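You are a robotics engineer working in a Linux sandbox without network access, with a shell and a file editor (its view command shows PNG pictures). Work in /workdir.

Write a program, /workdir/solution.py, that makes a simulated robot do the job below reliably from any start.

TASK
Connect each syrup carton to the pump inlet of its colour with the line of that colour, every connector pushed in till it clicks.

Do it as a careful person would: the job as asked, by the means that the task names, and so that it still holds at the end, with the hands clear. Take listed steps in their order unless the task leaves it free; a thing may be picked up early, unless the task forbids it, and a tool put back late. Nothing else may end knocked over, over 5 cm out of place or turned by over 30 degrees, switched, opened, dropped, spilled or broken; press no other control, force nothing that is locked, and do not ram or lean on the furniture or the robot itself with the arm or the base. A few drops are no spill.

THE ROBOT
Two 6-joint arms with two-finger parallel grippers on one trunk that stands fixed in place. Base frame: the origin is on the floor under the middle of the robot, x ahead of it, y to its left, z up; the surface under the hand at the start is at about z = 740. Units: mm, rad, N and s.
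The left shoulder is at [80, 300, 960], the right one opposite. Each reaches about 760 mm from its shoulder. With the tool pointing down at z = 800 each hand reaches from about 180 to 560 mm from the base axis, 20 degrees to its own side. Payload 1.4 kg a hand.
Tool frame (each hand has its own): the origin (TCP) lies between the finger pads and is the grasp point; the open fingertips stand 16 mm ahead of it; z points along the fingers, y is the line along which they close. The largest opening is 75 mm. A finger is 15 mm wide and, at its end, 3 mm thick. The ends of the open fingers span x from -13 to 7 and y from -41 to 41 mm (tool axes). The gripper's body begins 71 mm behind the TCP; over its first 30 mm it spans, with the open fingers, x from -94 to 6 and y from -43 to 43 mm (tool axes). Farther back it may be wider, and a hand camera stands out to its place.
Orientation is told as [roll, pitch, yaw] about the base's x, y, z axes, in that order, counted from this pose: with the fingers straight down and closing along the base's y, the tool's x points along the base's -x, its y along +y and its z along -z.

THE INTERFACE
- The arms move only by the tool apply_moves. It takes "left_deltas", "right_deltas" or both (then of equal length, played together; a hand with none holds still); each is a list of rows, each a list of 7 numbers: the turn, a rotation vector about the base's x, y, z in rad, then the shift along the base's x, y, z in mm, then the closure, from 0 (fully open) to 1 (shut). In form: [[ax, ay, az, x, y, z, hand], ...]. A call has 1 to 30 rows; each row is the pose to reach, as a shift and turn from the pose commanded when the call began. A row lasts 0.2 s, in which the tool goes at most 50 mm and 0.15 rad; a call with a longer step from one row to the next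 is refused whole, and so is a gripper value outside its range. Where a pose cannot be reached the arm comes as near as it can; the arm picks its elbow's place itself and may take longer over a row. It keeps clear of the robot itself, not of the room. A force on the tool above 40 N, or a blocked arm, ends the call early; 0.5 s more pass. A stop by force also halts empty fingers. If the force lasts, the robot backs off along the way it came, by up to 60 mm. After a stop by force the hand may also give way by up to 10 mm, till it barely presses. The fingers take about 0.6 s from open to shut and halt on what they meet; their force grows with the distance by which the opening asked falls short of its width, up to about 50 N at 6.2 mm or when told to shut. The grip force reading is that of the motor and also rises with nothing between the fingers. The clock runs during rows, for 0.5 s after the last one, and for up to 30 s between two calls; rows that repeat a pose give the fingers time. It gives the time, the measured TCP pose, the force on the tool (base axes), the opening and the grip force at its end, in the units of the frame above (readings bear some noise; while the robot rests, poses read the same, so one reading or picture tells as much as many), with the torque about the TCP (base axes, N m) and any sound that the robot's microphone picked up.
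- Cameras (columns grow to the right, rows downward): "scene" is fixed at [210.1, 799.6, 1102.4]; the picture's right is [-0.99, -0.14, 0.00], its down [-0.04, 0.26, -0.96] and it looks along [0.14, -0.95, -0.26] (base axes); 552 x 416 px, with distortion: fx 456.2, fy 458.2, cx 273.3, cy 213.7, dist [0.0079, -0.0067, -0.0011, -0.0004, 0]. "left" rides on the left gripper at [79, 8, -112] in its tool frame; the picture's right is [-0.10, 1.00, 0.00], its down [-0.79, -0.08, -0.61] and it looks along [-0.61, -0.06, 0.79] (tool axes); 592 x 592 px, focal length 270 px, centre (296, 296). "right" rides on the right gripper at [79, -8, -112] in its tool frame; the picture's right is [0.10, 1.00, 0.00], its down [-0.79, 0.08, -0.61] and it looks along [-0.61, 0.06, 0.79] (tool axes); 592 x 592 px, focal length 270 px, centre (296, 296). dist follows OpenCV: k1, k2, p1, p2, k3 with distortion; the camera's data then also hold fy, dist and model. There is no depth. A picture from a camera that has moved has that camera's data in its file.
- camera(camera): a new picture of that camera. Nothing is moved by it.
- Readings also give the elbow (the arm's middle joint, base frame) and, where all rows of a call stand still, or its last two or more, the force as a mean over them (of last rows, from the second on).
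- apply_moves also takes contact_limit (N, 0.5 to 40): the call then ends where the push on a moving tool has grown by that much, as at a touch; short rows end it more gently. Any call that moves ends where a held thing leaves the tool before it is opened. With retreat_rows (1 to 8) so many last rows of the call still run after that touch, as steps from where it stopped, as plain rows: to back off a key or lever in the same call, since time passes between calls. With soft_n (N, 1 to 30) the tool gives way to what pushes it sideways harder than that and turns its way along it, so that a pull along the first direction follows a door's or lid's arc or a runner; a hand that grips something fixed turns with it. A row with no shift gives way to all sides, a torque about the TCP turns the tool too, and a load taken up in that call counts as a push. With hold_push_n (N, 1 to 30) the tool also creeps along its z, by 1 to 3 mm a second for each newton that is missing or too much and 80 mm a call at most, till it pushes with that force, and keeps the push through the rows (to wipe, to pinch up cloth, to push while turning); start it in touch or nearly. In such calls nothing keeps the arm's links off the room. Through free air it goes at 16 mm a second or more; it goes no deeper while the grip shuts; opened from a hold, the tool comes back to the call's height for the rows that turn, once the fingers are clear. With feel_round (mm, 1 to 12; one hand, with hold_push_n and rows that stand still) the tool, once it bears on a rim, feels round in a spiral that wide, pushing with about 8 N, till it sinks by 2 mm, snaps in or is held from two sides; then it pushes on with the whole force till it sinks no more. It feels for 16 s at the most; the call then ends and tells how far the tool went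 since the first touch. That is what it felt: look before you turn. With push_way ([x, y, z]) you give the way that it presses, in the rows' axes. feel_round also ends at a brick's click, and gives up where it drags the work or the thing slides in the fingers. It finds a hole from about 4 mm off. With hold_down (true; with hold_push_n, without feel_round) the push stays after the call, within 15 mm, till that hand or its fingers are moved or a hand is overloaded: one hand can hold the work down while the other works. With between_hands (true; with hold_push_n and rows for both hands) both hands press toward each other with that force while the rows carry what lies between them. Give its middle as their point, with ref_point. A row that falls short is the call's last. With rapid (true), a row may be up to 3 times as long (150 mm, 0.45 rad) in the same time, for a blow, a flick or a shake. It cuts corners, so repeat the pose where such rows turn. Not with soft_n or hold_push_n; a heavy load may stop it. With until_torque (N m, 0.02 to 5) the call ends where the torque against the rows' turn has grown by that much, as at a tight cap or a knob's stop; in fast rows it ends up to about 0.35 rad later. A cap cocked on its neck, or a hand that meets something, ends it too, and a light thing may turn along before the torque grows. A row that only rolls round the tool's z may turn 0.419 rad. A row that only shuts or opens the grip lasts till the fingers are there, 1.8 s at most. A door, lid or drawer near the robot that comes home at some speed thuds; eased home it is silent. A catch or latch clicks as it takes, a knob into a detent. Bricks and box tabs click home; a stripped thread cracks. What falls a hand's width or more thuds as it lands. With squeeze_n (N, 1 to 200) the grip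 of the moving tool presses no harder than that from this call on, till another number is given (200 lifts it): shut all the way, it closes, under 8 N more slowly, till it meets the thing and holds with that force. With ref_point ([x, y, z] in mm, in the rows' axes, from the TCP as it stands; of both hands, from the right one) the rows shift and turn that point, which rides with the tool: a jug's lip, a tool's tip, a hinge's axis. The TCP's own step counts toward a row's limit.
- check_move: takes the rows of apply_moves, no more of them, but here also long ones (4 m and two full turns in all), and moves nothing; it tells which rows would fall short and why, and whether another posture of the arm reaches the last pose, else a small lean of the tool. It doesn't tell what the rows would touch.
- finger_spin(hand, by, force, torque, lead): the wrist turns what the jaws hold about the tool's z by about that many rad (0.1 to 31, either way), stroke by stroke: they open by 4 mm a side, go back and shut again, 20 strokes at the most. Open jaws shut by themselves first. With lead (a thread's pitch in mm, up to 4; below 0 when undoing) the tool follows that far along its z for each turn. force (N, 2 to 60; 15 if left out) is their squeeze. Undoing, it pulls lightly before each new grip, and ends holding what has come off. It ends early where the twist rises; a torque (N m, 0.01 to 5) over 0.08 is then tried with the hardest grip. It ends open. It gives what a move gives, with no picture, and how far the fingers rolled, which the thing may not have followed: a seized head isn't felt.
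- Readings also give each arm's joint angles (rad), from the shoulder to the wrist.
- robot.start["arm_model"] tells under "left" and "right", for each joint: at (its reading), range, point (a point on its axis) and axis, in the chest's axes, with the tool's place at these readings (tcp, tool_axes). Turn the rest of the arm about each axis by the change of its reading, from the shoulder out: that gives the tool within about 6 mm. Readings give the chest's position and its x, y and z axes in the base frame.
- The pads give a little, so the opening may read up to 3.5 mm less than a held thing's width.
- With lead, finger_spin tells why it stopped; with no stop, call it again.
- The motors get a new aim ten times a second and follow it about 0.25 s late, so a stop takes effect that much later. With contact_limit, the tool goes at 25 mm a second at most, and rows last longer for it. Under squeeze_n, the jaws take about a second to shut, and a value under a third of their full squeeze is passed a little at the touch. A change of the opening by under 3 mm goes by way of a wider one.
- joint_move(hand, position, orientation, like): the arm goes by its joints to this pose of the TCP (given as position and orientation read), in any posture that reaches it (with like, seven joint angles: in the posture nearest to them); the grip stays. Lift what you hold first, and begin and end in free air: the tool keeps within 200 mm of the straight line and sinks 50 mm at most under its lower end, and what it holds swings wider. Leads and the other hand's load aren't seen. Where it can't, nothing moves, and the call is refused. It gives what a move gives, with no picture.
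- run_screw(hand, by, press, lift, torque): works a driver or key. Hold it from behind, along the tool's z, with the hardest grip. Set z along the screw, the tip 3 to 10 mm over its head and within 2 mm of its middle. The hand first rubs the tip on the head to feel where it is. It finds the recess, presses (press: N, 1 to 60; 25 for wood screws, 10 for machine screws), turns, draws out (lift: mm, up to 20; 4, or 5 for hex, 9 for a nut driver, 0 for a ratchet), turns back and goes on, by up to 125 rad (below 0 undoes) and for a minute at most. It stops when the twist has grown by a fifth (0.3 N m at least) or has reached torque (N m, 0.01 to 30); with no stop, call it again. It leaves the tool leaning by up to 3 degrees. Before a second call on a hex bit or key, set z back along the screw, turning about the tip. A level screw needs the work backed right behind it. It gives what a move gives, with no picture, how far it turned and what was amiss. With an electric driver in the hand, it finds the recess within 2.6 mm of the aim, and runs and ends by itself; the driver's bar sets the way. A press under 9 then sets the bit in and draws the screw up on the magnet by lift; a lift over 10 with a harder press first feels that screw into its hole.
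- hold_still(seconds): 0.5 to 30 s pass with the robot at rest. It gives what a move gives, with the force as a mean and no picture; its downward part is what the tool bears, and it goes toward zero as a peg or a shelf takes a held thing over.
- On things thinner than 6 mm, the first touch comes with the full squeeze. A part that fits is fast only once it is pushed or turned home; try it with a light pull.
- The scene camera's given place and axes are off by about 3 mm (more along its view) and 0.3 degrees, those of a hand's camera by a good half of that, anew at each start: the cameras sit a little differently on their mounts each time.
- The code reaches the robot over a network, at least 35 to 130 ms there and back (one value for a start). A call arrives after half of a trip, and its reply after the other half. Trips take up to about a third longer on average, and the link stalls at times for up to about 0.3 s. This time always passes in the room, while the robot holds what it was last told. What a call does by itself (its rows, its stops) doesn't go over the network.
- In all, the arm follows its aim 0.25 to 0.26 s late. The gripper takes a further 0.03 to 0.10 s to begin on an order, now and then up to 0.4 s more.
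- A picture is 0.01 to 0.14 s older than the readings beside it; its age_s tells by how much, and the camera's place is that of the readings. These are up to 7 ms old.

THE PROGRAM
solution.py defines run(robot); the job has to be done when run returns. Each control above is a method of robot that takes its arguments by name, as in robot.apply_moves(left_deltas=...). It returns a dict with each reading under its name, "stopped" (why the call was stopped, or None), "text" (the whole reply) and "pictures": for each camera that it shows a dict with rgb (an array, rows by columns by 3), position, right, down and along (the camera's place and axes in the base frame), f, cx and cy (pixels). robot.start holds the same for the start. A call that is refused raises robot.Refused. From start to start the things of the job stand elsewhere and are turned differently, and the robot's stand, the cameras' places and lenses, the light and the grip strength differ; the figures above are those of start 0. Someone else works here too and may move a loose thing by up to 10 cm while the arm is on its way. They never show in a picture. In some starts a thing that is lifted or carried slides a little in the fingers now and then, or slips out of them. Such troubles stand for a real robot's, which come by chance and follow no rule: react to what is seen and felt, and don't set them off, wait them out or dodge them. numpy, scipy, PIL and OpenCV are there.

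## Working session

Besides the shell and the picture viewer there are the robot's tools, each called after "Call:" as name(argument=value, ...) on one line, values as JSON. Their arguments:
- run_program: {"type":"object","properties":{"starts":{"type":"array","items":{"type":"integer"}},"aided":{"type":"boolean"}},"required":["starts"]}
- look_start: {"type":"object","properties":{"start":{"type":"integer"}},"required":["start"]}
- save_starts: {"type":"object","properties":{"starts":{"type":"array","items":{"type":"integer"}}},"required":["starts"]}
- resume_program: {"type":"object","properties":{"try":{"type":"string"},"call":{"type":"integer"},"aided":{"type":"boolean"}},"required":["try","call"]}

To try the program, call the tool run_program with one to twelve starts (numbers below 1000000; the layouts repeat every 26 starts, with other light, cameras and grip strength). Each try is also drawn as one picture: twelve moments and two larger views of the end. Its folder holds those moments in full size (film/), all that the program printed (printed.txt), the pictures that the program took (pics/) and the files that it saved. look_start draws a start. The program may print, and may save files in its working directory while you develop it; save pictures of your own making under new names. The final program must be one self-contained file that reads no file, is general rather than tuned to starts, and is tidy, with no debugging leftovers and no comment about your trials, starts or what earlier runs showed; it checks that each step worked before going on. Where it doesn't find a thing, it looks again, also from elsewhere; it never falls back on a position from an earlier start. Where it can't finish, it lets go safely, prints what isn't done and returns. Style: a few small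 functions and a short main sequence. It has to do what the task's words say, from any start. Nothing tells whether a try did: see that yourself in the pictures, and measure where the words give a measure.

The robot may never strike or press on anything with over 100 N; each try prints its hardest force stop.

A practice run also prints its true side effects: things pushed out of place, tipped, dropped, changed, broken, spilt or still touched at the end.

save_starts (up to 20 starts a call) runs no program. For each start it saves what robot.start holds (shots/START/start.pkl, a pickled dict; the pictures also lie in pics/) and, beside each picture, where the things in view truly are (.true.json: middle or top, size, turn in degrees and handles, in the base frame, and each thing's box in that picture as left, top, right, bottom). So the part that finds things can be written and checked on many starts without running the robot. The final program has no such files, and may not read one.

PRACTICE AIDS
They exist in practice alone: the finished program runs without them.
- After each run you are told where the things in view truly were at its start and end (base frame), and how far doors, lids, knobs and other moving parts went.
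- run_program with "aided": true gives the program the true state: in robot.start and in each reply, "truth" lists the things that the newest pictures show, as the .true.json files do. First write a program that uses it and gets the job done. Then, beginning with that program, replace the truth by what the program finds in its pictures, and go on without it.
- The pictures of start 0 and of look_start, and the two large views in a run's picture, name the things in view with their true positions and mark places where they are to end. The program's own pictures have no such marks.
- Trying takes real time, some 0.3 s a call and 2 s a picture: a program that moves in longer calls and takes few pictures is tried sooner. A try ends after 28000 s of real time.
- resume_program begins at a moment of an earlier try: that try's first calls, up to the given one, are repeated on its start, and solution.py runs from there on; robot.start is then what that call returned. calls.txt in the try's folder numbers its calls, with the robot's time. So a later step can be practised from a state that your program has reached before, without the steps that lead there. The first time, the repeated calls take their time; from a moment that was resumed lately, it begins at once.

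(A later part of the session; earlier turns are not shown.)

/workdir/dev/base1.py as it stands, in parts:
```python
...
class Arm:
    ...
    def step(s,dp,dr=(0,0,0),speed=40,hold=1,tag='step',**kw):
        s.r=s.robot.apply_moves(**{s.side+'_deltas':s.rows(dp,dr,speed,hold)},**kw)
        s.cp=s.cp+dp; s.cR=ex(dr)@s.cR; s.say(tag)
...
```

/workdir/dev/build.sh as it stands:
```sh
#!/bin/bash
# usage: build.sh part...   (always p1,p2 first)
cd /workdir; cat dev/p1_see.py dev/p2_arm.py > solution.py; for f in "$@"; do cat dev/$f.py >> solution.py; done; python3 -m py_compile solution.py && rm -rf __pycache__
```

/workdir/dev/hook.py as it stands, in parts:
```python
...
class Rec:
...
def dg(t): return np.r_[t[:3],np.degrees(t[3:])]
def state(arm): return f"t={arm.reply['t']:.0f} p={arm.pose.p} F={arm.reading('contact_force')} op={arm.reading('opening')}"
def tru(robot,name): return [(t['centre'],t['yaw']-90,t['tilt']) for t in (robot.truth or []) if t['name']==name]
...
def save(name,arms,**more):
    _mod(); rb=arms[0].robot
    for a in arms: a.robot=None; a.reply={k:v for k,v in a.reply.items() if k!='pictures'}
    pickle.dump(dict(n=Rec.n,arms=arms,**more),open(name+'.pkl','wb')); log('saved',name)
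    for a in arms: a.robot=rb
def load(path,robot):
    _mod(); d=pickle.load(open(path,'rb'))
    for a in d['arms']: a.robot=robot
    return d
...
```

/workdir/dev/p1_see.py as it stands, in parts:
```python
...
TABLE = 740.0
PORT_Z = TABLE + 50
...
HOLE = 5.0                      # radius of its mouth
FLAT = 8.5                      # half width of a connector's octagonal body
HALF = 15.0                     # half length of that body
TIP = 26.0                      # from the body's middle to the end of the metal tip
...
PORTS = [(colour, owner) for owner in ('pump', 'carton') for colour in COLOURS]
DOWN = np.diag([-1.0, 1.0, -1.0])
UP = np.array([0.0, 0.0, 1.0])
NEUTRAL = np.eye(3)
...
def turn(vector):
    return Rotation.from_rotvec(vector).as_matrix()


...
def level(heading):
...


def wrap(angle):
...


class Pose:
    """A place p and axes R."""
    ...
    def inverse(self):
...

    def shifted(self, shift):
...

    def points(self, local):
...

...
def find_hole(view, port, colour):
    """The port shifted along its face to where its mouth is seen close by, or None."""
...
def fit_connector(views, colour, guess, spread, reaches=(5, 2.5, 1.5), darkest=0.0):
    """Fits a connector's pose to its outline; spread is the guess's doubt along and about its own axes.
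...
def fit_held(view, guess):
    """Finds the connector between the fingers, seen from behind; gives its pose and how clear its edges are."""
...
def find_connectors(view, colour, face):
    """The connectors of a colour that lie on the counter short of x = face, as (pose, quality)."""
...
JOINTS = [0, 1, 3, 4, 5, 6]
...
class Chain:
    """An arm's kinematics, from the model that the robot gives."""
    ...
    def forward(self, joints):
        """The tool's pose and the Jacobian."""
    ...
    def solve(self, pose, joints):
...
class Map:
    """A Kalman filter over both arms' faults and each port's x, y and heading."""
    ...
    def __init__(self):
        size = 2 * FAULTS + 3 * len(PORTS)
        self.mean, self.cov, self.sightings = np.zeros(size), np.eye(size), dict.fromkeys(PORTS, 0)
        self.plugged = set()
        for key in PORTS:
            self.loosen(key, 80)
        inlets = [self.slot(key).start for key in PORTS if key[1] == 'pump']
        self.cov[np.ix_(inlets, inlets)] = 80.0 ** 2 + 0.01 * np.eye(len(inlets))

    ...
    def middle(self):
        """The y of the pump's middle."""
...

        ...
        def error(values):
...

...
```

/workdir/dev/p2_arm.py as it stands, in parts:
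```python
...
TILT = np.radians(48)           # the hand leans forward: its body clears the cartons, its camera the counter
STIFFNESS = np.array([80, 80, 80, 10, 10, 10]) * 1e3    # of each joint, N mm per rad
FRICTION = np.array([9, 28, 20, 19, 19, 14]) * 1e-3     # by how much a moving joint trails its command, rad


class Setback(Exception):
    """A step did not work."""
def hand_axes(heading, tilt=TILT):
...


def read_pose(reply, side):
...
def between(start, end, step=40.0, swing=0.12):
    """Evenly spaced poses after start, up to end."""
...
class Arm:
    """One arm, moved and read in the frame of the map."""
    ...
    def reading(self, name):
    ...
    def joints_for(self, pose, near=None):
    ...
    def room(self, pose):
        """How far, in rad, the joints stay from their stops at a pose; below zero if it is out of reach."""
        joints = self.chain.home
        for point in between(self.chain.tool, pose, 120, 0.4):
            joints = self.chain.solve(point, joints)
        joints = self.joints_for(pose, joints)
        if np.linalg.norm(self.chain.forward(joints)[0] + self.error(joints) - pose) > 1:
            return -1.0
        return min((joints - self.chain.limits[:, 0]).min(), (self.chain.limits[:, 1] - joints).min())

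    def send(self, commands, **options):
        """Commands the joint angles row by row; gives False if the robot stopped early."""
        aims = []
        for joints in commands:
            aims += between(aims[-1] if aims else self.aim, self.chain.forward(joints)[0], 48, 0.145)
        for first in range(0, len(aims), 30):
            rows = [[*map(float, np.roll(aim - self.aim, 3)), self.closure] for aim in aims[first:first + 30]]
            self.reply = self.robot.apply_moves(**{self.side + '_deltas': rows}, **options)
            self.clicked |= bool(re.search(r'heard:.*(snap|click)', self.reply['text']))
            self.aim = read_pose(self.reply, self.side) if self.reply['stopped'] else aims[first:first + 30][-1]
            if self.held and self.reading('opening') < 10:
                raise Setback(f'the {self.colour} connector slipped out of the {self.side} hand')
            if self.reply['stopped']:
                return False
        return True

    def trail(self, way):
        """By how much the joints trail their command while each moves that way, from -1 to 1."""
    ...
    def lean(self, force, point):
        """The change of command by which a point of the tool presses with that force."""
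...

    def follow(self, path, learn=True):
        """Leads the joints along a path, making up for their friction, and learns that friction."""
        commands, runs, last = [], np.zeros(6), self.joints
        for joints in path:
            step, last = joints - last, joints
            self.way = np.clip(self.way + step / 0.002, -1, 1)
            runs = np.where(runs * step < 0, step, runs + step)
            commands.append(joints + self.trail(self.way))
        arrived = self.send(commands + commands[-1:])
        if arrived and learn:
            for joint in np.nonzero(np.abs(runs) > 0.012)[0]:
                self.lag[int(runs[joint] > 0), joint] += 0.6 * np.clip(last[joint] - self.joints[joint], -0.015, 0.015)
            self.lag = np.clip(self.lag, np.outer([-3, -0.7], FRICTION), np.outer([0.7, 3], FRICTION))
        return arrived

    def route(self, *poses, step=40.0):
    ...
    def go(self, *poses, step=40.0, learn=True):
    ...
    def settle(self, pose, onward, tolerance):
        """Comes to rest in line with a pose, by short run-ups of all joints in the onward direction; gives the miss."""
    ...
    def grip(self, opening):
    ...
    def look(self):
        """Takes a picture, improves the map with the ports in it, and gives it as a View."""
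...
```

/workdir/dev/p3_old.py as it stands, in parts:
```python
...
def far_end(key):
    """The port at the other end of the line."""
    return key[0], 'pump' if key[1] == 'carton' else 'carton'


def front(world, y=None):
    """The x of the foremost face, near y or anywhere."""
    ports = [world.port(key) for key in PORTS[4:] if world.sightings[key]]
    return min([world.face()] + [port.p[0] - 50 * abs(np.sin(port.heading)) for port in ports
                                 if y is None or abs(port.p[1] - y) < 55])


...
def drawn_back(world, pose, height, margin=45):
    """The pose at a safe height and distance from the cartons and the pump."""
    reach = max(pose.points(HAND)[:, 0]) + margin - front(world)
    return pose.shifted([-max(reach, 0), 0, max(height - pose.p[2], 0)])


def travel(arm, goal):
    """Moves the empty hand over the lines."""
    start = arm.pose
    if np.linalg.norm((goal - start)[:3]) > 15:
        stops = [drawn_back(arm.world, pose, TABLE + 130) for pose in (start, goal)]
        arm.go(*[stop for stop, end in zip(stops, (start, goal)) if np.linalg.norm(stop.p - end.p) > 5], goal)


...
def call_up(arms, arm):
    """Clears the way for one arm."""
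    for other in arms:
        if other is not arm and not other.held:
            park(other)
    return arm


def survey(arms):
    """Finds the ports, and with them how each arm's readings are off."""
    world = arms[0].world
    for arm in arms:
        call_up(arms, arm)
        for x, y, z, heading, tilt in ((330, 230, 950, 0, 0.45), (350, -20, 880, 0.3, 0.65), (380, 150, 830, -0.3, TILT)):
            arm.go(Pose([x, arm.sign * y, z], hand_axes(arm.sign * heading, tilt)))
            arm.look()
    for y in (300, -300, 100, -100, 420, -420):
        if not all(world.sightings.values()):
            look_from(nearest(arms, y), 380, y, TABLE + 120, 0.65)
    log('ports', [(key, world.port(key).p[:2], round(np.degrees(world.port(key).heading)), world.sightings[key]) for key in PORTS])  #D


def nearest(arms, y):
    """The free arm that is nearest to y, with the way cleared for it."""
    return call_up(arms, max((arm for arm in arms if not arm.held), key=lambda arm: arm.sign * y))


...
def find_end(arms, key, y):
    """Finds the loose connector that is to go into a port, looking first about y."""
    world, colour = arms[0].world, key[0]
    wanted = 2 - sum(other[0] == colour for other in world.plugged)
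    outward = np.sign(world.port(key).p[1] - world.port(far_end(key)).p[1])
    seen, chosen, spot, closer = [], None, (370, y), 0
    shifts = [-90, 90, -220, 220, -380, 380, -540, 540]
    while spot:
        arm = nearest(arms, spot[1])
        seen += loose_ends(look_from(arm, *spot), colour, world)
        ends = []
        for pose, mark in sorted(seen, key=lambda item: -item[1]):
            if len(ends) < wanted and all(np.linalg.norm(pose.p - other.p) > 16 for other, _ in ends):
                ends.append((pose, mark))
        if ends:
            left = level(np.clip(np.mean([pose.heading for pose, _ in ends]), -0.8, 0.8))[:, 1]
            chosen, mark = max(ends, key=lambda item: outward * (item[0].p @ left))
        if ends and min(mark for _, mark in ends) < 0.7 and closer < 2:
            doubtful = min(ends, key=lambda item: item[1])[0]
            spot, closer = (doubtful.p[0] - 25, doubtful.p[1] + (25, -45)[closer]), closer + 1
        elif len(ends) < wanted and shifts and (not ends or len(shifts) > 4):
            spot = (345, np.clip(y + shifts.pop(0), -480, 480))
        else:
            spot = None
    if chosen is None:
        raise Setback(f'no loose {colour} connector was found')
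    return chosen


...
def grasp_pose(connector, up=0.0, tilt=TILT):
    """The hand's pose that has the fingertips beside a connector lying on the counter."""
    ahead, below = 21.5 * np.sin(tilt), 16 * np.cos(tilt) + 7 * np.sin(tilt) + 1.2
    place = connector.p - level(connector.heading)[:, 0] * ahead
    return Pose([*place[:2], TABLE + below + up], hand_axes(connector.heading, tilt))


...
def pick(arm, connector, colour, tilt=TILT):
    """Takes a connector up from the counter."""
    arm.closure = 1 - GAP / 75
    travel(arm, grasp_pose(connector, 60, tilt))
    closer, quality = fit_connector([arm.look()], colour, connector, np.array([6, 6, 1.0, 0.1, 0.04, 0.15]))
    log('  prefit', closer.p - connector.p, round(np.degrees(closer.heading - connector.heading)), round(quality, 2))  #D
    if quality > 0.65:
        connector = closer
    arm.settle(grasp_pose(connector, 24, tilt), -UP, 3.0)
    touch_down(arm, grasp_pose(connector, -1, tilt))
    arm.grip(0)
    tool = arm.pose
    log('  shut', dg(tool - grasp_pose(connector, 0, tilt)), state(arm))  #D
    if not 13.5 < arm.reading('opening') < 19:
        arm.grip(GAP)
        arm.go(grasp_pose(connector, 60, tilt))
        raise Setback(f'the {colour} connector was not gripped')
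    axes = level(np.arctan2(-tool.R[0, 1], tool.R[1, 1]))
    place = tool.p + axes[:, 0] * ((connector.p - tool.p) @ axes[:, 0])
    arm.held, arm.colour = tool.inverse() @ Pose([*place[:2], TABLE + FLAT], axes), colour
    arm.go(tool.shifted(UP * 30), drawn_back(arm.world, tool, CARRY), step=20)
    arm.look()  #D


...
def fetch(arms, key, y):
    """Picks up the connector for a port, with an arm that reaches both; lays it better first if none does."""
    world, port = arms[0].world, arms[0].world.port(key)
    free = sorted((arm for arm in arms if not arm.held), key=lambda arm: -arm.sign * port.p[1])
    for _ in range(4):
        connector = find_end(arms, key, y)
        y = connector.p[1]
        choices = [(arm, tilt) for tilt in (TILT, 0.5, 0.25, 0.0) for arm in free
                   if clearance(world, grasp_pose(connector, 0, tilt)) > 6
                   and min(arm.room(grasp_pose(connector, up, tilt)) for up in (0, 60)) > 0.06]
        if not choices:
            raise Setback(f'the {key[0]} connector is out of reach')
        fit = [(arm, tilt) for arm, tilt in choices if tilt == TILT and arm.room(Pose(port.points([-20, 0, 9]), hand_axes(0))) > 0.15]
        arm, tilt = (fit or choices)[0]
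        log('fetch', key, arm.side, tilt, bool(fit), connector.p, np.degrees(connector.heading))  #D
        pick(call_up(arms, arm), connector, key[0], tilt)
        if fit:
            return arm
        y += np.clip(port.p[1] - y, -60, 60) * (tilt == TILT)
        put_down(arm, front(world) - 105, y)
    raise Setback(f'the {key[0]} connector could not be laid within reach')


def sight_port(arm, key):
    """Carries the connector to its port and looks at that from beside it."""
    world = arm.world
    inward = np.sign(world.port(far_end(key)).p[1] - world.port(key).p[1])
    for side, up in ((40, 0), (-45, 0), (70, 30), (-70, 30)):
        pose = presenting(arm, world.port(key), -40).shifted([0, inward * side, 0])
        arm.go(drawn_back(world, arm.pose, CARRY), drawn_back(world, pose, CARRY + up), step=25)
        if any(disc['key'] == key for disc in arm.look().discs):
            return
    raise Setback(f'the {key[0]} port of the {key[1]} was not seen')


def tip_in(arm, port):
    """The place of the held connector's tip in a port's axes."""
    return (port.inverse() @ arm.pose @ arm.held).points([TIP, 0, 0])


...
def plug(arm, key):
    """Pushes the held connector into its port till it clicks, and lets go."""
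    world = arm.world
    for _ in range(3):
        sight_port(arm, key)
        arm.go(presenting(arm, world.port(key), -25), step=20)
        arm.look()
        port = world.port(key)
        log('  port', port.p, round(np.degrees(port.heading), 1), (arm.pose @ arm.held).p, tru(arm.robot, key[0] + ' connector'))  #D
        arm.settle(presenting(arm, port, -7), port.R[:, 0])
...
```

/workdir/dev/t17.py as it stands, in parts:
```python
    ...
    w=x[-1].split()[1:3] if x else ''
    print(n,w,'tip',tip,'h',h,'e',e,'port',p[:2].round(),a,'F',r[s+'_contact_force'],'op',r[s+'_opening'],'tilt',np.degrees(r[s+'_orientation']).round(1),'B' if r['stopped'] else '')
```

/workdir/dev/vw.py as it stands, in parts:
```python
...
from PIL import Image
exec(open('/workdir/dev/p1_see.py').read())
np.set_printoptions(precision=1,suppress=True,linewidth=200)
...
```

View /workdir/v/a.png

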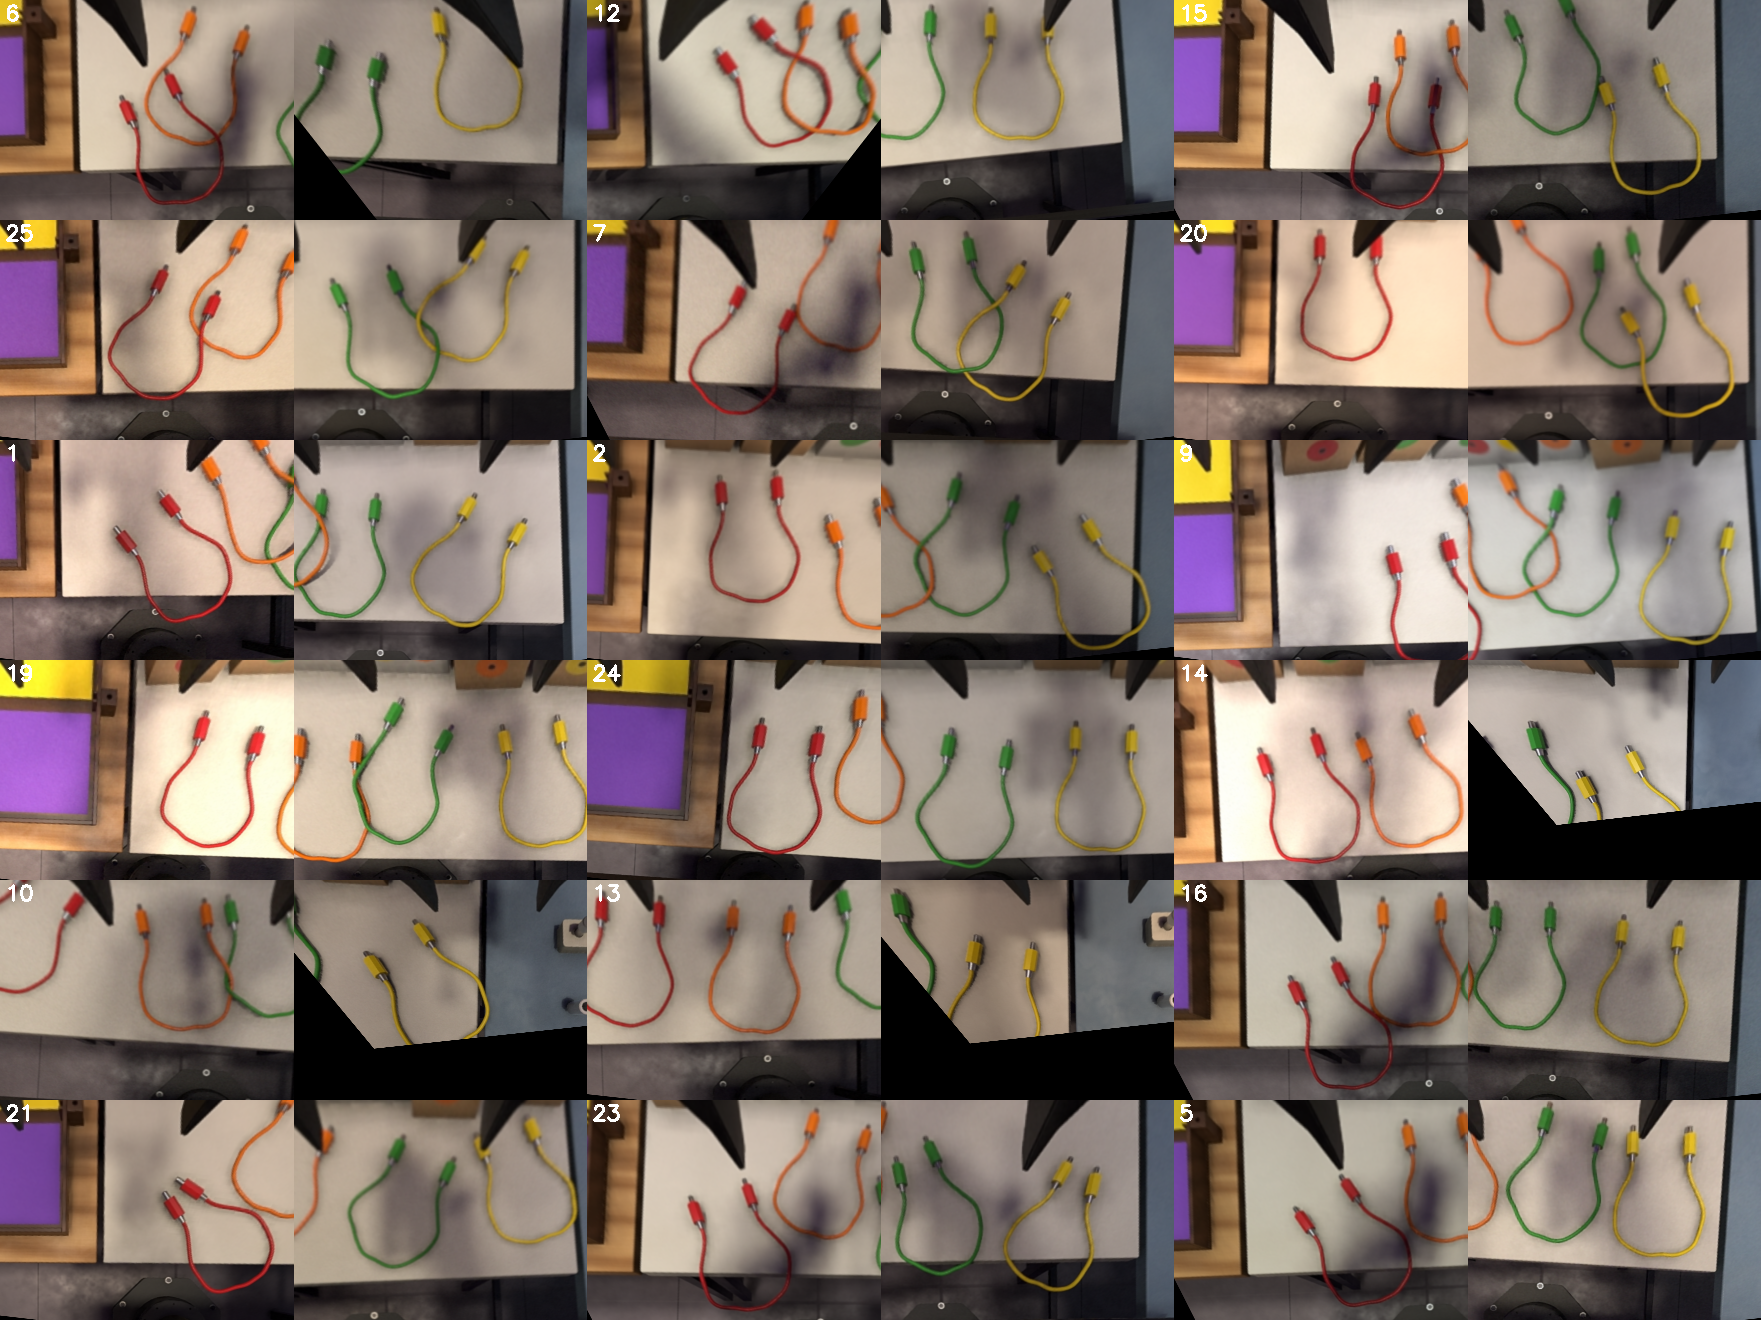

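```bash
cd /workdir && cp dev/p3_job.py dev/p3_019.py && cp dev/p2_arm.py dev/p2_019.py && python3 - <<'E'
import re
p='dev/p2_arm.py'; s=open(p).read()
s=s.replace('''FRICTION = np.array([9, 28, 20, 19, 19, 14]) * 1e-3     # by how much a moving joint trails its command, rad
''','''FRICTION = np.array([9, 28, 20, 19, 19, 14]) * 1e-3     # by how much a moving joint trails its command, rad
STAND = 200.0                   # the least x at which a hand's camera is clear of the robot's stand
''')
s=s.replace('''        if np.linalg.norm(self.chain.forward(joints)[0] + self.error(joints) - pose) > 1:
            return -1.0
''','''        tool = self.chain.forward(joints)[0]
        if np.linalg.norm(tool + self.error(joints) - pose) > 1 or (tool @ self.mount).p[0] < STAND:
            return -1.0
''')
s=s.replace('''    def send(self, commands, **options):
        """Commands the joint angles row by row; gives False if the robot stopped early."""''','''    def send(self, commands):
        """Commands the joint angles row by row; gives False if the robot stopped early or fell short."""''')
s=s.replace('''rows}, **options)
''','''rows})
''')
s=s.replace('''            if self.held and self.reading('opening') < 10:
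                raise Setback(f'the {self.colour} connector slipped out of the {self.side} hand')
            if self.reply['stopped']:
                return False
        return True
''','''            stopped, short = self.reply['stopped'], 'out of reach' in self.reply['text']
            if short and not stopped:
                self.realign()
            if self.held and self.reading('opening') < 10:
                raise Setback(f'the {self.colour} connector slipped out of the {self.side} hand')
            if stopped or short:
                return False
        return True

    def realign(self):
        """After a move that fell short the commanded pose is unknown: commands one nearby outright."""
        here = self.aim = read_pose(self.reply, self.side)
        for shift in ([10, 0, 25], [0, self.sign * 25, 10], [-10, 0, -5]):
            try:
                self.reply = self.robot.joint_move(
                    hand=self.side, position=(here.p + shift).tolist(), like=self.reading('joint angles').tolist(),
                    orientation=Rotation.from_matrix(here.R @ DOWN).as_euler('xyz').tolist())
            except self.robot.Refused:
                continue
            self.aim = read_pose(self.reply, self.side) if self.reply['stopped'] else here.shifted(shift)
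            return
''')
s=s.replace('''    def follow(self, path, learn=True):''','''    def press(self, poses, forces, point):
        """Commands pose after pose, with a point of the tool pressing with force after force."""
        self.send([self.joints_for(pose) + self.trail(0) + self.lean(force, point) for pose, force in zip(poses, forces)])

    def follow(self, path, learn=True):''')
open(p,'w').write(s)
p='dev/p1_see.py'; s=open(p).read()
s=s.replace('''        self.plugged = set()
''','''        self.plugged, self.lines = set(), {}        # the ports that are done, and the y about which each line lies
''')
open(p,'w').write(s)
E
cat > dev/p3_job.py <<'E'


# ---------------------------------------------------------------- looking about

GAP = 36.0                      # opening with which a connector is taken and let go
CARRY = TABLE + 100             # height at which a held connector clears the plugged ones
HANG = TABLE + 390              # height at which a line hangs clear of the counter
AHEAD = np.array([1.0, 0.0, 0.0])
HAND = np.array([[x, side * y, z] for x, y, z in ((-13, 22, 16), (-94, 43, -71), (-94, 43, -101)) for side in (-1, 1)])


def far_end(key):
    """The port at the other end of the line."""
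    return key[0], 'pump' if key[1] == 'carton' else 'carton'


def span(world, key):
    """How far a port is to the left of its far end."""
    return world.port(key).p[1] - world.port(far_end(key)).p[1]


def front(world, y=None):
    """The x of the foremost face, near y or anywhere."""
    ports = [world.port(key) for key in PORTS[4:] if world.sightings[key]]
    return min([world.face()] + [port.p[0] - 50 * abs(np.sin(port.heading)) for port in ports
                                 if y is None or abs(port.p[1] - y) < 55])


def drawn_back(world, pose, height):
    """The pose at a safe height and distance from the cartons and the pump."""
    reach = max(pose.points(HAND)[:, 0]) + 45 - front(world)
    return pose.shifted([-max(reach, 0), 0, max(height - pose.p[2], 0)])


def travel(arm, goal):
    """Moves the empty hand over the lines."""
    start = arm.pose
    if np.linalg.norm((goal - start)[:3]) > 15:
        stops = [drawn_back(arm.world, pose, TABLE + 130) for pose in (start, goal)]
        arm.go(*[stop for stop, end in zip(stops, (start, goal)) if np.linalg.norm(stop.p - end.p) > 5], goal)


def park(arm):
    travel(arm, Pose([300, arm.sign * 400, 1000], hand_axes(0, 0.3)))


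def call_up(arms, arm):
    """Clears the way for one arm."""
    for other in arms:
        if other is not arm and not other.held:
            park(other)
    return arm


def nearest(arms, y):
    """The free arm that is nearest to y, with the way cleared for it."""
    return call_up(arms, max((arm for arm in arms if not arm.held), key=lambda arm: arm.sign * y))


def look_from(arm, x, y, z=TABLE + 150, tilt=0.5):
    y = arm.sign * max(arm.sign * y, -150)
    heading = 0.5 * np.arctan2(y - arm.sign * 300, 500)
    travel(arm, Pose([max(min(x, front(arm.world) - 95), 315), y, z], hand_axes(heading, tilt)))
    return arm.look()


def survey(arms):
    """Finds the ports, and with them how each arm's readings are off."""
    world = arms[0].world
    for arm in arms:
        call_up(arms, arm)
        for x, y, z, heading, tilt in ((330, 230, 950, 0, 0.45), (350, -20, 880, 0.3, 0.65), (380, 150, 830, -0.3, TILT)):
            arm.go(Pose([x, arm.sign * y, z], hand_axes(arm.sign * heading, tilt)))
            arm.look()
    for y in (300, -300, 100, -100, 420, -420, 200, -200, 0):
        if not all(world.sightings.values()):
            look_from(nearest(arms, y), 380, y, TABLE + 120, 0.65)
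    log('ports', [(key[0][:3] + key[1][0], world.port(key).p[:2].round().tolist(), round(np.degrees(world.port(key).heading)), world.sightings[key]) for key in PORTS])  #D
    if not all(world.sightings.values()):
        raise Setback('not all the ports were found')


def loose_ends(view, colour, world):
    """The loose connectors of a colour in a picture, each with a mark for how well it was seen."""
    found = find_connectors(view, colour, world.face())
    log('  found', colour, [(c.p[:2].round().tolist(), round(np.degrees(c.heading)), round(float(q), 2)) for c, q in found])  #D
    return [(pose, quality - max(0, np.linalg.norm(pose.p - view.pose.p) - 270) / 300) for pose, quality in found
            if pose.p[0] < front(world, pose.p[1]) - 7 and abs(pose.p[1] - world.middle()) < 440]


def find_ends(arms, colour):
    """Finds the loose connectors of a line; gives them from right to left."""
    world = arms[0].world
    wanted, y = 2 - sum(key[0] == colour for key in world.plugged), world.lines.get(colour, world.middle())
    seen, spot, closer = [], (world.face() - 130, y), 0
    shifts = [-90, 90, -220, 220, -380, 380, -540, 540]
    while spot:
        seen += loose_ends(look_from(nearest(arms, spot[1]), *spot), colour, world)
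        ends = []
        for pose, mark in sorted(seen, key=lambda item: -item[1]):
            if len(ends) < wanted and all(np.linalg.norm(pose.p - other.p) > 16 for other, _ in ends):
                ends.append((pose, mark))
        if ends and min(mark for _, mark in ends) < 0.7 and closer < 2:
            doubtful = min(ends, key=lambda item: item[1])[0]
            spot, closer = (doubtful.p[0] - 25, doubtful.p[1] + (25, -45)[closer]), closer + 1
        elif len(ends) < wanted and shifts and (not ends or len(shifts) > 4):
            spot = (345, np.clip(y + shifts.pop(0), -480, 480))
        else:
            spot = None
    if not ends:
        raise Setback(f'no loose {colour} connector was found')
    world.lines[colour] = np.mean([pose.p[1] for pose, _ in ends])
    left = level(np.clip(np.mean([pose.heading for pose, _ in ends]), -0.8, 0.8))[:, 1]
    return sorted((pose for pose, _ in ends), key=lambda pose: pose.p @ left)


def inspect(arms):
    """Looks at all the ports; one that shows its open mouth is not plugged."""
    world = arms[0].world
    for group in np.split(np.argsort([world.port(key).p[1] for key in PORTS]), [2, 6]):
        y = np.mean([world.port(PORTS[k]).p[1] for k in group])
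        arm = nearest(arms, y)
        arm.closure = 0.0
        view = look_from(arm, world.face() - 130, y, TABLE + 170)
        for key in (PORTS[k] for k in group):
            if find_hole(view, world.port(key), key[0]):
                log('OPEN', key)  #D
                world.plugged.discard(key)


# ---------------------------------------------------------------- handling the cartons and the lines

def square(arms, key):
    """Slides a carton that stands forward or askew back against the rail, which takes the push of plugging."""
    world, hand = arms[0].world, Pose([-21, 0, 15], hand_axes(0, 0.95))
    for _ in range(2):
        port = world.port(key)
        if port.p[0] > world.face() - 4 and abs(port.heading) < 0.04:
            return
        arm = nearest(arms, port.p[1])
        arm.closure = 0.25
        home = Pose([world.face(), port.p[1] + 70 * np.sin(port.heading), PORT_Z], NEUTRAL)
        travel(arm, (port @ hand).shifted(-30 * AHEAD))
        arm.go((port @ hand).shifted(-3 * AHEAD), step=10, learn=False)
        path = between(port @ hand, (home @ hand).shifted(3 * AHEAD), 4)
        forces = [8] + [15] * len(path) + [18, 21, 21, 21, 21, 6, 6]
        arm.press([port @ hand] + path + path[-1:] * 7, np.outer(forces, AHEAD), np.array([-10, 0, 16]))
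        log('  squared', dg(arm.pose - home @ hand), state(arm))  #D
        world.place(key, home)
        arm.go(arm.pose.shifted(-30 * AHEAD), step=15, learn=False)
        look_from(arm, world.face() - 110, home.p[1], TABLE + 130, 0.6)
        log('square', key, port.p[:2] - [world.face(), 0], round(np.degrees(port.heading), 1), '->', world.port(key).p[:2] - [world.face(), 0], round(np.degrees(world.port(key).heading), 1), [(t['centre'], t['yaw'] + 90) for t in arm.robot.truth or [] if 'carton' in t['name'] and abs(t['centre'][1] - home.p[1]) < 40])  #D


def grasp_pose(connector, up, tilt):
    """The hand's pose that has the fingertips beside a connector lying on the counter."""
    heading = connector.heading if tilt > 0 else wrap(2 * connector.heading) / 2
    ahead, below = 21.5 * np.sin(tilt), 16 * np.cos(tilt) + max(7 * np.sin(tilt), -13 * np.sin(tilt)) + 1.2
    place = connector.p - level(heading)[:, 0] * ahead
    return Pose([*place[:2], TABLE + below + up], hand_axes(heading, tilt))


def can_stand(arm, pose):
    """Whether the hand can come down to a pose on the counter, clear of the cartons and the pump."""
    return (all(x < front(arm.world, y) - 6 for x, y, _ in pose.points(HAND))
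            and all(arm.room(pose.shifted(UP * up)) > 0.06 for up in (0, 60)))


def touch_down(arm, pose):
    path = arm.route(pose, step=8)
    arm.follow(path, learn=False)
    arm.send([path[-1] + arm.trail(arm.way) + arm.lean(-UP, np.array([7, 0, 16]))] * 2)


def carry(arm, *poses):
    """Moves a held connector stage by stage; goes back a stage and gives up if its line is caught."""
    for pose in poses:
        for stage in between(arm.pose, pose, 110, 1.0):
            before = arm.pose
            if np.linalg.norm((stage - before)[:3]) > 10:
                arm.go(stage, step=25)
                log('   carry', (arm.pose.p - stage.p), stage.p)  #D
            if np.linalg.norm(arm.pose.p - stage.p) > 20:
                arm.go(before, step=25)
                raise Setback(f'the {arm.colour} line is caught')


def pick(arm, connector, colour, tilt):
    """Takes a connector up from the counter."""
    arm.closure = 1 - GAP / 75
    travel(arm, grasp_pose(connector, 60, tilt))
    closer, quality = fit_connector([arm.look()], colour, connector, np.array([6, 6, 1.0, 0.1, 0.04, 0.15]))
    log('  prefit', closer.p - connector.p, round(np.degrees(closer.heading - connector.heading)), round(quality, 2))  #D
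    if quality < 0.25:
        raise Setback(f'the {colour} connector is not where it was seen')
    if quality > 0.6:
        connector = closer
    arm.settle(grasp_pose(connector, 24, tilt), -UP, 2.5)
    touch_down(arm, grasp_pose(connector, -1, tilt))
    arm.grip(0)
    tool = arm.pose
    log('  shut', dg(tool - grasp_pose(connector, 0, tilt)), state(arm))  #D
    if not 13.5 < arm.reading('opening') < 19:
        arm.grip(GAP)
        arm.go(grasp_pose(connector, 60, tilt))
        raise Setback(f'the {colour} connector was not gripped')
    skew = np.arctan2(-tool.R[0, 1], tool.R[1, 1]) - connector.heading
    axes = level(connector.heading + wrap(2 * skew) / 2)
    place = tool.p + axes[:, 0] * ((connector.p - tool.p) @ axes[:, 0])
    arm.held, arm.colour = tool.inverse() @ Pose([*place[:2], TABLE + FLAT], axes), colour
    arm.go(tool.shifted(UP * 30), drawn_back(arm.world, tool, CARRY), step=20)


def let_go(arm):
    arm.held = None
    arm.grip(GAP)
    tool = arm.pose
    arm.go(tool.shifted(UP * 20 - 18 * tool.R[:, 2]), drawn_back(arm.world, tool, CARRY + 20), step=20)


def put_down(arm, y):
    """Lays the held connector on the counter at y, pointing as nearly at the ports as the arm allows."""
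    heading = (arm.pose @ arm.held).heading
    tools = [Pose([front(arm.world) - back, y, TABLE + FLAT], level(share * heading)) @ arm.held.inverse()
             for share in (0, 0.3, 0.6, 1) for back in (92, 120, 150)]
    tool = next((tool for tool in tools if can_stand(arm, tool)), tools[0])
    arm.go(drawn_back(arm.world, arm.pose, CARRY), tool.shifted(UP * 70), tool.shifted(UP * 20), step=30)
    touch_down(arm, tool)
    arm.world.lines[arm.colour] = y
    let_go(arm)


def grasps(arms, connector, y):
    """The free arms and tilts of the hand with which a connector can be taken, best first for going on to y."""
    free = sorted((arm for arm in arms if not arm.held), key=lambda arm: -arm.sign * y)
    choices = [(arm, tilt) for tilt in (TILT, 0.5, 0.25, 0.0, -0.3) for arm in free
               if can_stand(arm, grasp_pose(connector, 0, tilt))]
    if not choices:
        raise Setback('a connector is out of reach')
    return choices


def fetch(arms, key, ends=None):
    """Picks up the connector for a port, with an arm that reaches both; lays it better first if none does."""
    world = arms[0].world
    for _ in range(4):
        connector = (ends or find_ends(arms, key[0]))[-1 if span(world, key) > 0 else 0]
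        square(arms, key)
        port, ends = world.port(key), None
        choices = grasps(arms, connector, port.p[1])
        fit = [(arm, tilt) for arm, tilt in choices
               if tilt == TILT and arm.room(Pose(port.points([-20, 0, 9]), hand_axes(0))) > 0.15]
        arm, tilt = (fit or choices)[0]
        log('fetch', key, arm.side, round(tilt, 2), bool(fit), connector.p - [world.face(), world.middle(), 0], round(np.degrees(connector.heading)))  #D
        pick(call_up(arms, arm), connector, key[0], tilt)
        if fit:
            return arm
        put_down(arm, connector.p[1] + np.clip(port.p[1] - connector.p[1], -60, 60) * (tilt == TILT))
    raise Setback(f'the {key[0]} connector could not be laid within reach')


def hang(arm, y):
    """Lifts the held line clear of the counter and takes it to y."""
    start = arm.pose.p[1]
    stops = ((start, TABLE + 210), (arm.sign * max(arm.sign * start, 50), HANG), (y, HANG))
    arm.go(*[Pose([410, y, z], hand_axes(0)) for y, z in stops], step=25)


def land(arm, free, held):
    """Lowers a hanging line so that its free end comes to lie at one y; the hand ends at the other."""
    x, y = front(arm.world), free + 45 * np.sign(held - free)
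    arm.go(Pose([x - 20, y, HANG], hand_axes(0)), step=20)
    stops = ((x - 20, y, HANG - 60), (x - 50, (y + held) / 2, TABLE + 220), (x - 105, held, TABLE + 120))
    arm.go(*[Pose(stop, hand_axes(0)) for stop in stops], step=25)
    arm.world.lines[arm.colour] = free


# ---------------------------------------------------------------- plugging in

# Where the tip is aimed in turn, in mm toward the arm's own side and up: on touching, it slides the other way.
SPOTS = [(0.0, 1.5), (1.5, 2.5), (-1.8, 1.5), (0.0, 4.0), (3.0, 1.5)]
# The ever harder pushes: force in N, and how far the connector is waggled, in rad.
PUSHES = [(19, 0.0), (27, 0.0), (30, 0.035), (33, 0.05)]


def tip_in(arm, port):
    """The place of the held connector's tip in a port's axes."""
    return (port.inverse() @ arm.pose @ arm.held).points([TIP, 0, 0])


def presenting(arm, port, tip, skew=0.0):
    """The hand's pose that has the connector in line with a port, its tip at that place in the port's axes."""
    tilt = np.arctan2(arm.held.R[2, 0], -arm.held.R[2, 2])
    excess = tilt - np.clip(tilt, TILT - 0.03, TILT + 0.04)
    return port @ Pose(tip, turn([0, excess, skew])) @ Pose([-TIP, 0, 0], NEUTRAL) @ arm.held.inverse()


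def look_at_held(arm):
    """Takes a picture and notes how the connector now sits in the fingers."""
    view = arm.look()
    connector, clarity = fit_held(view, view.tool @ arm.held)
    log('  held', dg(connector - view.tool @ arm.held), round(clarity, 2), [d['key'][0][:3] + d['key'][1][0] for d in view.discs])  #D
    if clarity > 0.55:
        arm.held = view.tool.inverse() @ connector


def sight_port(arm, key):
    """Carries the connector before its port and looks at the mouth through the fingers; gives the port's pose."""
    world = arm.world
    long, second = abs(span(world, key)) > 200, far_end(key) in world.plugged
    side = np.sign(span(world, key)) * (1 if long and not second else -1)
    way = CARRY + 50 * (long and second)
    for aside, height in ((45, CARRY), (60, CARRY), (20, CARRY + 40)):
        over = presenting(arm, world.port(key), [-40, side * aside, 0])
        if abs(over.p[1] - arm.pose.p[1]) > 70:
            carry(arm, drawn_back(world, arm.pose, way), drawn_back(world, over, way))
        carry(arm, drawn_back(world, over, height))
        look_at_held(arm)
        port = world.port(key)
        peek = presenting(arm, port, [-28, -2.5 * arm.sign, -14])
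        arm.go(drawn_back(world, peek, CARRY), peek.shifted(-8 * port.R[:, 0]), step=20)
        if arm.settle(peek, port.R[:, 0], 3) > 6:
            raise Setback(f'the {arm.colour} line holds the hand back')
        view = arm.look()
        port = find_hole(view, world.port(key), key[0])
        log('  hole', port and port.p - world.port(key).p, world.port(key).p, round(np.degrees(world.port(key).heading), 1))  #D
        if port:
            return arm.pose @ view.tool.inverse() @ port
    raise Setback(f'the {key[0]} port of the {key[1]} was not seen')


def touch_port(arm, port, spot):
    """Sets the tip lightly against the port."""
    aim = [(arm.sign * 300 - port.p[1]) / 300 + arm.sign * (spot[0] + 0.4), spot[1]]
    if arm.settle(presenting(arm, port, [-7, *aim]), port.R[:, 0], 1.0) > 4:
        raise Setback(f'the {arm.colour} line holds the hand back')
    for depth in (3, 7, 11, 15):
        arm.follow(arm.route(presenting(arm, port, [depth, *aim]), step=2.5), learn=False)
        log('  at face', tip_in(arm, port))  #D
        if tip_in(arm, port)[0] < depth - 2:
            return
    arm.go(presenting(arm, port, [-15, *aim]), step=8, learn=False)
    raise Setback(f'the {arm.colour} connector does not reach its port')


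def push(arm, port, forces, lead, waggle=0.0):
    """Pushes the tip along a port with one force after the other; gives how far it went."""
    start = tip_in(arm, port)
    poses = [presenting(arm, port, start + lead * AHEAD, waggle * (force > 20) * (-1) ** (k // 2)) for k, force in enumerate(forces)]
    forces = [port.R @ [force, 0, 0.005 * force * max(force - 18, 0)] for force in forces]
    arm.press(poses, forces, arm.held.points([TIP, 0, 0]))
    log('  push', round(max(np.array(forces)[:, 0])), tip_in(arm, port), dg(arm.pose - presenting(arm, port, [0, 0, 0]))[3:], arm.reading('contact_force'))  #D
    return tip_in(arm, port)[0] - start[0]


def push_home(arm, port, inside=False):
    """Pushes ever harder till the connector clicks; gives up early if the tip has not sunk in."""
    arm.clicked, sunk = False, 0.0
    for force, waggle in PUSHES:
        sunk += push(arm, port, [force - 10, force - 5] + [force] * (7 if waggle else 4) + [8, 7], 2.5, waggle)
        if arm.clicked or (force > 20 and sunk < 5.5 and not inside):
            break
    push(arm, port, (0, 0), -2)
    return arm.clicked


def withdraw(arm, port):
    """Draws the tip back too lightly to drag a carton along; tells whether it came free."""
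    moves = [push(arm, port, (-3, -5, -5, -5), -4) for _ in range(3)]
    if moves[-1] > -2.5:
        return False
    arm.go(presenting(arm, port, [min(tip_in(arm, port)[0] - 8, -15), 0, 0]), step=8, learn=False)
    return True


def regrip(arm, port):
    """Lets a connector that is jammed in its port right itself, and takes it again."""
    pose = presenting(arm, port, [tip_in(arm, port)[0] - 1, 0, 0])
    arm.grip(26)
    arm.settle(pose, port.R[:, 0], 1.5)
    arm.grip(0)


def plug(arm, key):
    """Pushes the held connector into its port till it clicks, and lets go."""
    world = arm.world
    for spot in SPOTS:
        port = sight_port(arm, key)
        touch_port(arm, port, spot)
        if not push_home(arm, port):
            log('MISS', key, tru(arm.robot, key[0] + ' connector'))  #D
            if withdraw(arm, port):
                continue
            for _ in range(3):
                if not arm.clicked:
                    log('REGRIP')  #D
                    regrip(arm, port)
                    push_home(arm, port, inside=True)
        world.place(key, Pose((arm.pose @ arm.held).points([HALF - 3, 0, 0]), port.R))
        world.plugged.add(key)
        world.lines[key[0]] = port.p[1] - np.clip(span(world, key) / 4, -60, 60) - 70 * np.sign(span(world, key)) * (abs(span(world, key)) < 200)
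        if not arm.clicked:
            world.jammed.add(key)
        let_go(arm)
        log('PLUGGED', key, arm.clicked, arm.reply['t'], tru(arm.robot, key[0] + ' connector'))  #D
        return
    raise Setback(f'the {key[0]} connector did not go into the {key[1]}')


# ---------------------------------------------------------------- the job

def attempt(arms, colour, step, tries=4):
    """Runs a step; after a setback lays down what is held of that line and begins afresh."""
    for _ in range(tries):
        try:
            return step()
        except Setback as setback:
            print(setback)
            log('SETBACK', setback)  #D
        for arm in arms:
            if arm.held and arm.colour == colour:
                release(arm)


def release(arm):
    """Lays down the connector, if the hand still has it."""
    try:
        if arm.reading('opening') >= 10:
            put_down(arm, arm.pose.p[1])
    except Setback as setback:
        print(setback)
    if arm.held:
        let_go(arm)


def connect(arms, key):
    if key not in arms[0].world.plugged:
        attempt(arms, key[0], lambda: plug(fetch(arms, key), key))


def connect_outer(arms, key):
    """Plugs an outer carton; its line is first drawn out from among the others if it lies too far in."""
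    world = arms[0].world
    y, out = world.port(key).p[1], np.sign(span(world, key))
    ends = find_ends(arms, key[0])
    log('outer', key, [(end.p[:2] - [world.face(), world.middle()], round(np.degrees(end.heading))) for end in ends])  #D
    arm = fetch(arms, key, ends)
    if min(out * (end.p[1] - y) for end in ends) < -70:
        carry(arm, Pose([front(world) - 100, y + out * 45, CARRY + 20], hand_axes(0)))
        hang(arm, y + out * 15)
        land(arm, y - out * 30, y + out * 60)
        log('landed', tru(arm.robot, key[0] + ' connector'))  #D
    plug(arm, key)


def lay_aside(arms, key):
    """Lays an outer line's free end before its carton, where the inner line will not pass over it."""
    world = arms[0].world
    y, out = world.port(key).p[1], np.sign(span(world, key))
    for _ in range(3):
        connector = find_ends(arms, key[0])[0 if out > 0 else -1]
        log('aside', key, connector.p[:2] - [world.face(), world.middle()], round(np.degrees(connector.heading)))  #D
        if out * (connector.p[1] - y) > -65:
            return
        arm, tilt = grasps(arms, connector, y)[0]
        pick(call_up(arms, arm), connector, key[0], tilt)
        put_down(arm, y - out * 30)


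def swap(arms, lifted, dragged):
    """Two lines lie before each other's cartons: one hangs in a hand while the other goes across."""
    world = arms[0].world
    y, out = world.port(lifted).p[1], np.sign(span(world, lifted))
    arm = fetch(arms, lifted)
    hang(arm, y + out * 90)
    log('hang', state(arm))  #D
    connect(arms, dragged)
    land(call_up(arms, arm), y - out * 95, y)
    log('landed', tru(arm.robot, lifted[0] + ' connector'))  #D
    plug(arm, lifted)


def connect_all(arms):
    """The outer cartons first, then the inner lines, and last the outer lines over them to the pump."""
    world = arms[0].world
    cartons = sorted(PORTS[4:], key=lambda key: world.port(key).p[1])
    outer, inner = cartons[::-3], cartons[1:3] if world.middle() < 0 else cartons[2:0:-1]
    world.lines = {key[0]: world.middle() + y for key, y in zip(cartons, (-240, 80, -70, 230))}
    for key in cartons[::-1]:
        square(arms, key)
    for key in outer[::-1]:
        attempt(arms, key[0], lambda: connect_outer(arms, key))
        attempt(arms, key[0], lambda: lay_aside(arms, key))
    save('s1', arms)  #D
    attempt(arms, inner[0][0], lambda: swap(arms, *inner))
    for key in inner:
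        connect(arms, key)
        connect(arms, far_end(key))
    save('s2', arms)  #D
    for key in outer:
        connect(arms, far_end(key))


def run(robot):
    robot = Rec(robot)  #D
    world = Map()
    arms = [Arm(robot, side, world) for side in ('left', 'right')]
    try:
        survey(arms)
        connect_all(arms)
        for _ in range(2):
            inspect(arms)
            if len(world.plugged) == len(PORTS):
                break
            for key in PORTS[::-1]:
                connect(arms, key)
    except (Setback, robot.Refused) as setback:
        print(setback)
    for arm in arms:
        if arm.held:
            release(arm)
        park(arm)
    missing = [f'{colour} line to the {owner}' for colour, owner in PORTS if (colour, owner) not in world.plugged - world.jammed]
    print('Not done: ' + ', '.join(missing) if missing else 'All eight connectors clicked in.')
E
python3 - <<'E'
p='/workdir/dev/p1_see.py'; s=open(p).read()
s=s.replace('''        self.plugged, self.lines = set(), {}        # the ports that are done, and the y about which each line lies
''','''        self.plugged, self.jammed = set(), set()    # the ports that hold a connector, and those of them that gave no click
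        self.lines = {}                             # the y about which each line's loose ends lie
''')
open(p,'w').write(s)
p='/workdir/dev/p3_job.py'; s=open(p).read()
s=s.replace("port.p[1] - np.clip(span(world, key) / 4, -60, 60) - 70 * np.sign(span(world, key)) * (abs(span(world, key)) < 200)","port.p[1] - 90 * np.sign(span(world, key))")
open(p,'w').write(s)
E
dev/build.sh hook p3_job tail; cat > dev/t20.py <<'E'
import sys,pickle,numpy as np
log=lambda *a:None
exec(open('dev/p1_see.py').read()); exec(open('dev/p2_arm.py').read()); exec(open('dev/p3_job.py').read())
class R: start=pickle.load(open('shots/0/start.pkl','rb'))
w=Map(); a=Arm(R,'left',w)
for face in (482,532):
    print(face,[round(a.room(Pose([face-21,y,805],hand_axes(0,.95))),2) for y in (-60,0,60,180,300,380,420)], [round(a.room(Pose([face-80,y,805],hand_axes(0,.95))),2) for y in (-60,0,60,180,300,380,420)])
for t in (TILT,.5,.25,0,-.3):
    print(round(t,2),[[x for x in range(220,420,5) if all(a.room(grasp_pose(Pose([x,y,748],level(h)),u,t))>.06 for u in (0,60))][:1] for y,h in ((300,0),(100,0),(-100,0),(300,.7),(300,-.7),(300,2.8),(100,-2))])
E
python3 dev/t20.py
```

```text
482 [np.float64(0.85), np.float64(0.91), np.float64(0.93), np.float64(0.63), np.float64(0.52), np.float64(0.57), np.float64(0.63)] [np.float64(0.78), np.float64(0.84), np.float64(0.75), np.float64(0.41), np.float64(0.27), np.float64(0.33), np.float64(0.41)]
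532 [np.float64(0.9), np.float64(0.97), np.float64(1.05), np.float64(0.84), np.float64(0.74), np.float64(0.78), np.float64(0.84)] [np.float64(0.84), np.float64(0.9), np.float64(0.9), np.float64(0.59), np.float64(0.48), np.float64(0.53), np.float64(0.59)]
0.84 [[355], [355], [355], [325], [315], [], [220]]
0.5 [[335], [335], [335], [310], [300], [], [220]]
0.25 [[310], [310], [310], [290], [280], [], [220]]
0 [[280], [280], [280], [270], [255], [275], [245]]
-0.3 [[240], [240], [240], [235], [225], [235], [225]]
```

```bash
cd /workdir && cat > dev/t21.py <<'E'
import pickle,sys,numpy as np
log=lambda *a:None
exec(open('dev/p1_see.py').read()); exec(open('dev/p2_arm.py').read())
np.set_printoptions(precision=0,suppress=True,linewidth=200)
L=pickle.load(open(f'runs/{sys.argv[1]}/log.pkl','rb'))
for s in ('left','right'):
    ch=Chain(L[0][3],s); aim=read_pose(L[0][3],s); buf=[]; last=None; ev=''
    def flush(n,why):
        global buf
        if len(buf)>8:
            B=np.array(buf); print(s,n,len(B),'mid',(np.percentile(B,85,0)+np.percentile(B,15,0))/2*1000,'half',(np.percentile(B,85,0)-np.percentile(B,15,0))/2*1000,why)
        buf=[]
    for n,name,kw,r in L[1:]:
        if name!='apply_moves': continue
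        if s+'_deltas' in kw:
            rows=np.array(kw[s+'_deltas'])
            aim=read_pose(r,s) if r['stopped'] else aim+np.roll(rows[-1][:6],3)
            q=np.array(r[s+'_joint angles'])[JOINTS]
            if not r['stopped'] and np.abs(rows[:,3:6]).max()>15 and len(rows)!=8 and len(rows)!=7: buf.append(ch.solve(aim,q)-q)
            if r['stopped']: flush(n,'own stop')
        elif r['stopped']: flush(n,'OTHER stop')
    flush(n,'end')
E
python3 dev/t21.py 019_start0; python3 dev/t21.py 019_start1; python3 - <<'E'
import pickle
L=pickle.load(open('/workdir/runs/019_start0/log.pkl','rb'))
print(L[222][3]['text'][-300:]); print([L[n][3]['left_joint angles'] for n in (220,221,222,223,230)])
E
```

```text
left 222 53 mid [-1.  1. -5. -2.  4.  2.] half [10. 19. 16. 24. 19. 15.] OTHER stop
left 382 52 mid [ -3.   3. -10.   2. -18. -13.] half [ 8. 20. 19. 25. 19. 13.] own stop
right 222 59 mid [-3.  2. -7. -7.  2. -1.] half [10. 19. 18. 26. 20. 16.] own stop
left 159 66 mid [-0. -2. -5. -5.  3. -0.] half [ 7. 21. 19. 24. 16. 16.] own stop
left 188 10 mid [ -6.   2. -34. -48.   6.  -2.] half [ 5. 22. 20. 73. 22. 10.] OTHER stop
left 362 14 mid [ -4.   6. -16.  14. -25. -13.] half [ 8. 21. 15. 13. 14. 15.] OTHER stop
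left 546 65 mid [-14.   2.  -8. -17. -14. -33.] half [17. 25. 26. 54. 37. 23.] own stop
left 575 15 mid [ 2.  2. -2. 29.  7. -2.] half [ 5. 21. 16.  5.  8. 12.] end
right 362 73 mid [-2. -3. -4.  2. 19. -6.] half [10. 22. 20. 24. 35. 12.] own stop
right 392 9 mid [  4.  16. -20.  25.  25.   6.] half [1. 1. 3. 8. 4. 2.] own stop
ow: [164.1, -302.0, 1210.0]
right joints allow a turn about the tool's z of: [2.094, -1.92]
chest position: [0.1, 0.1, 960.0]
chest axes: [[1.0, 0.0, 0.0], [0.0, 1.0, 0.0], [0.0, 0.0, 1.0]]
stops so far: 1
stopped in row 7 (right hand): the arm was blocked; the commanded pose is now the measured one
[[-0.382, -0.15, 0.0, 1.883, 1.105, 1.464, -0.318], [-0.382, -0.15, 0.0, 1.883, 1.105, 1.464, -0.318], [-0.382, -0.15, 0.0, 1.883, 1.105, 1.466, -0.318], [-0.382, -0.15, 0.0, 1.883, 1.105, 1.466, -0.318], [-0.382, -0.15, 0.0, 1.883, 1.105, 1.466, -0.318]]
```

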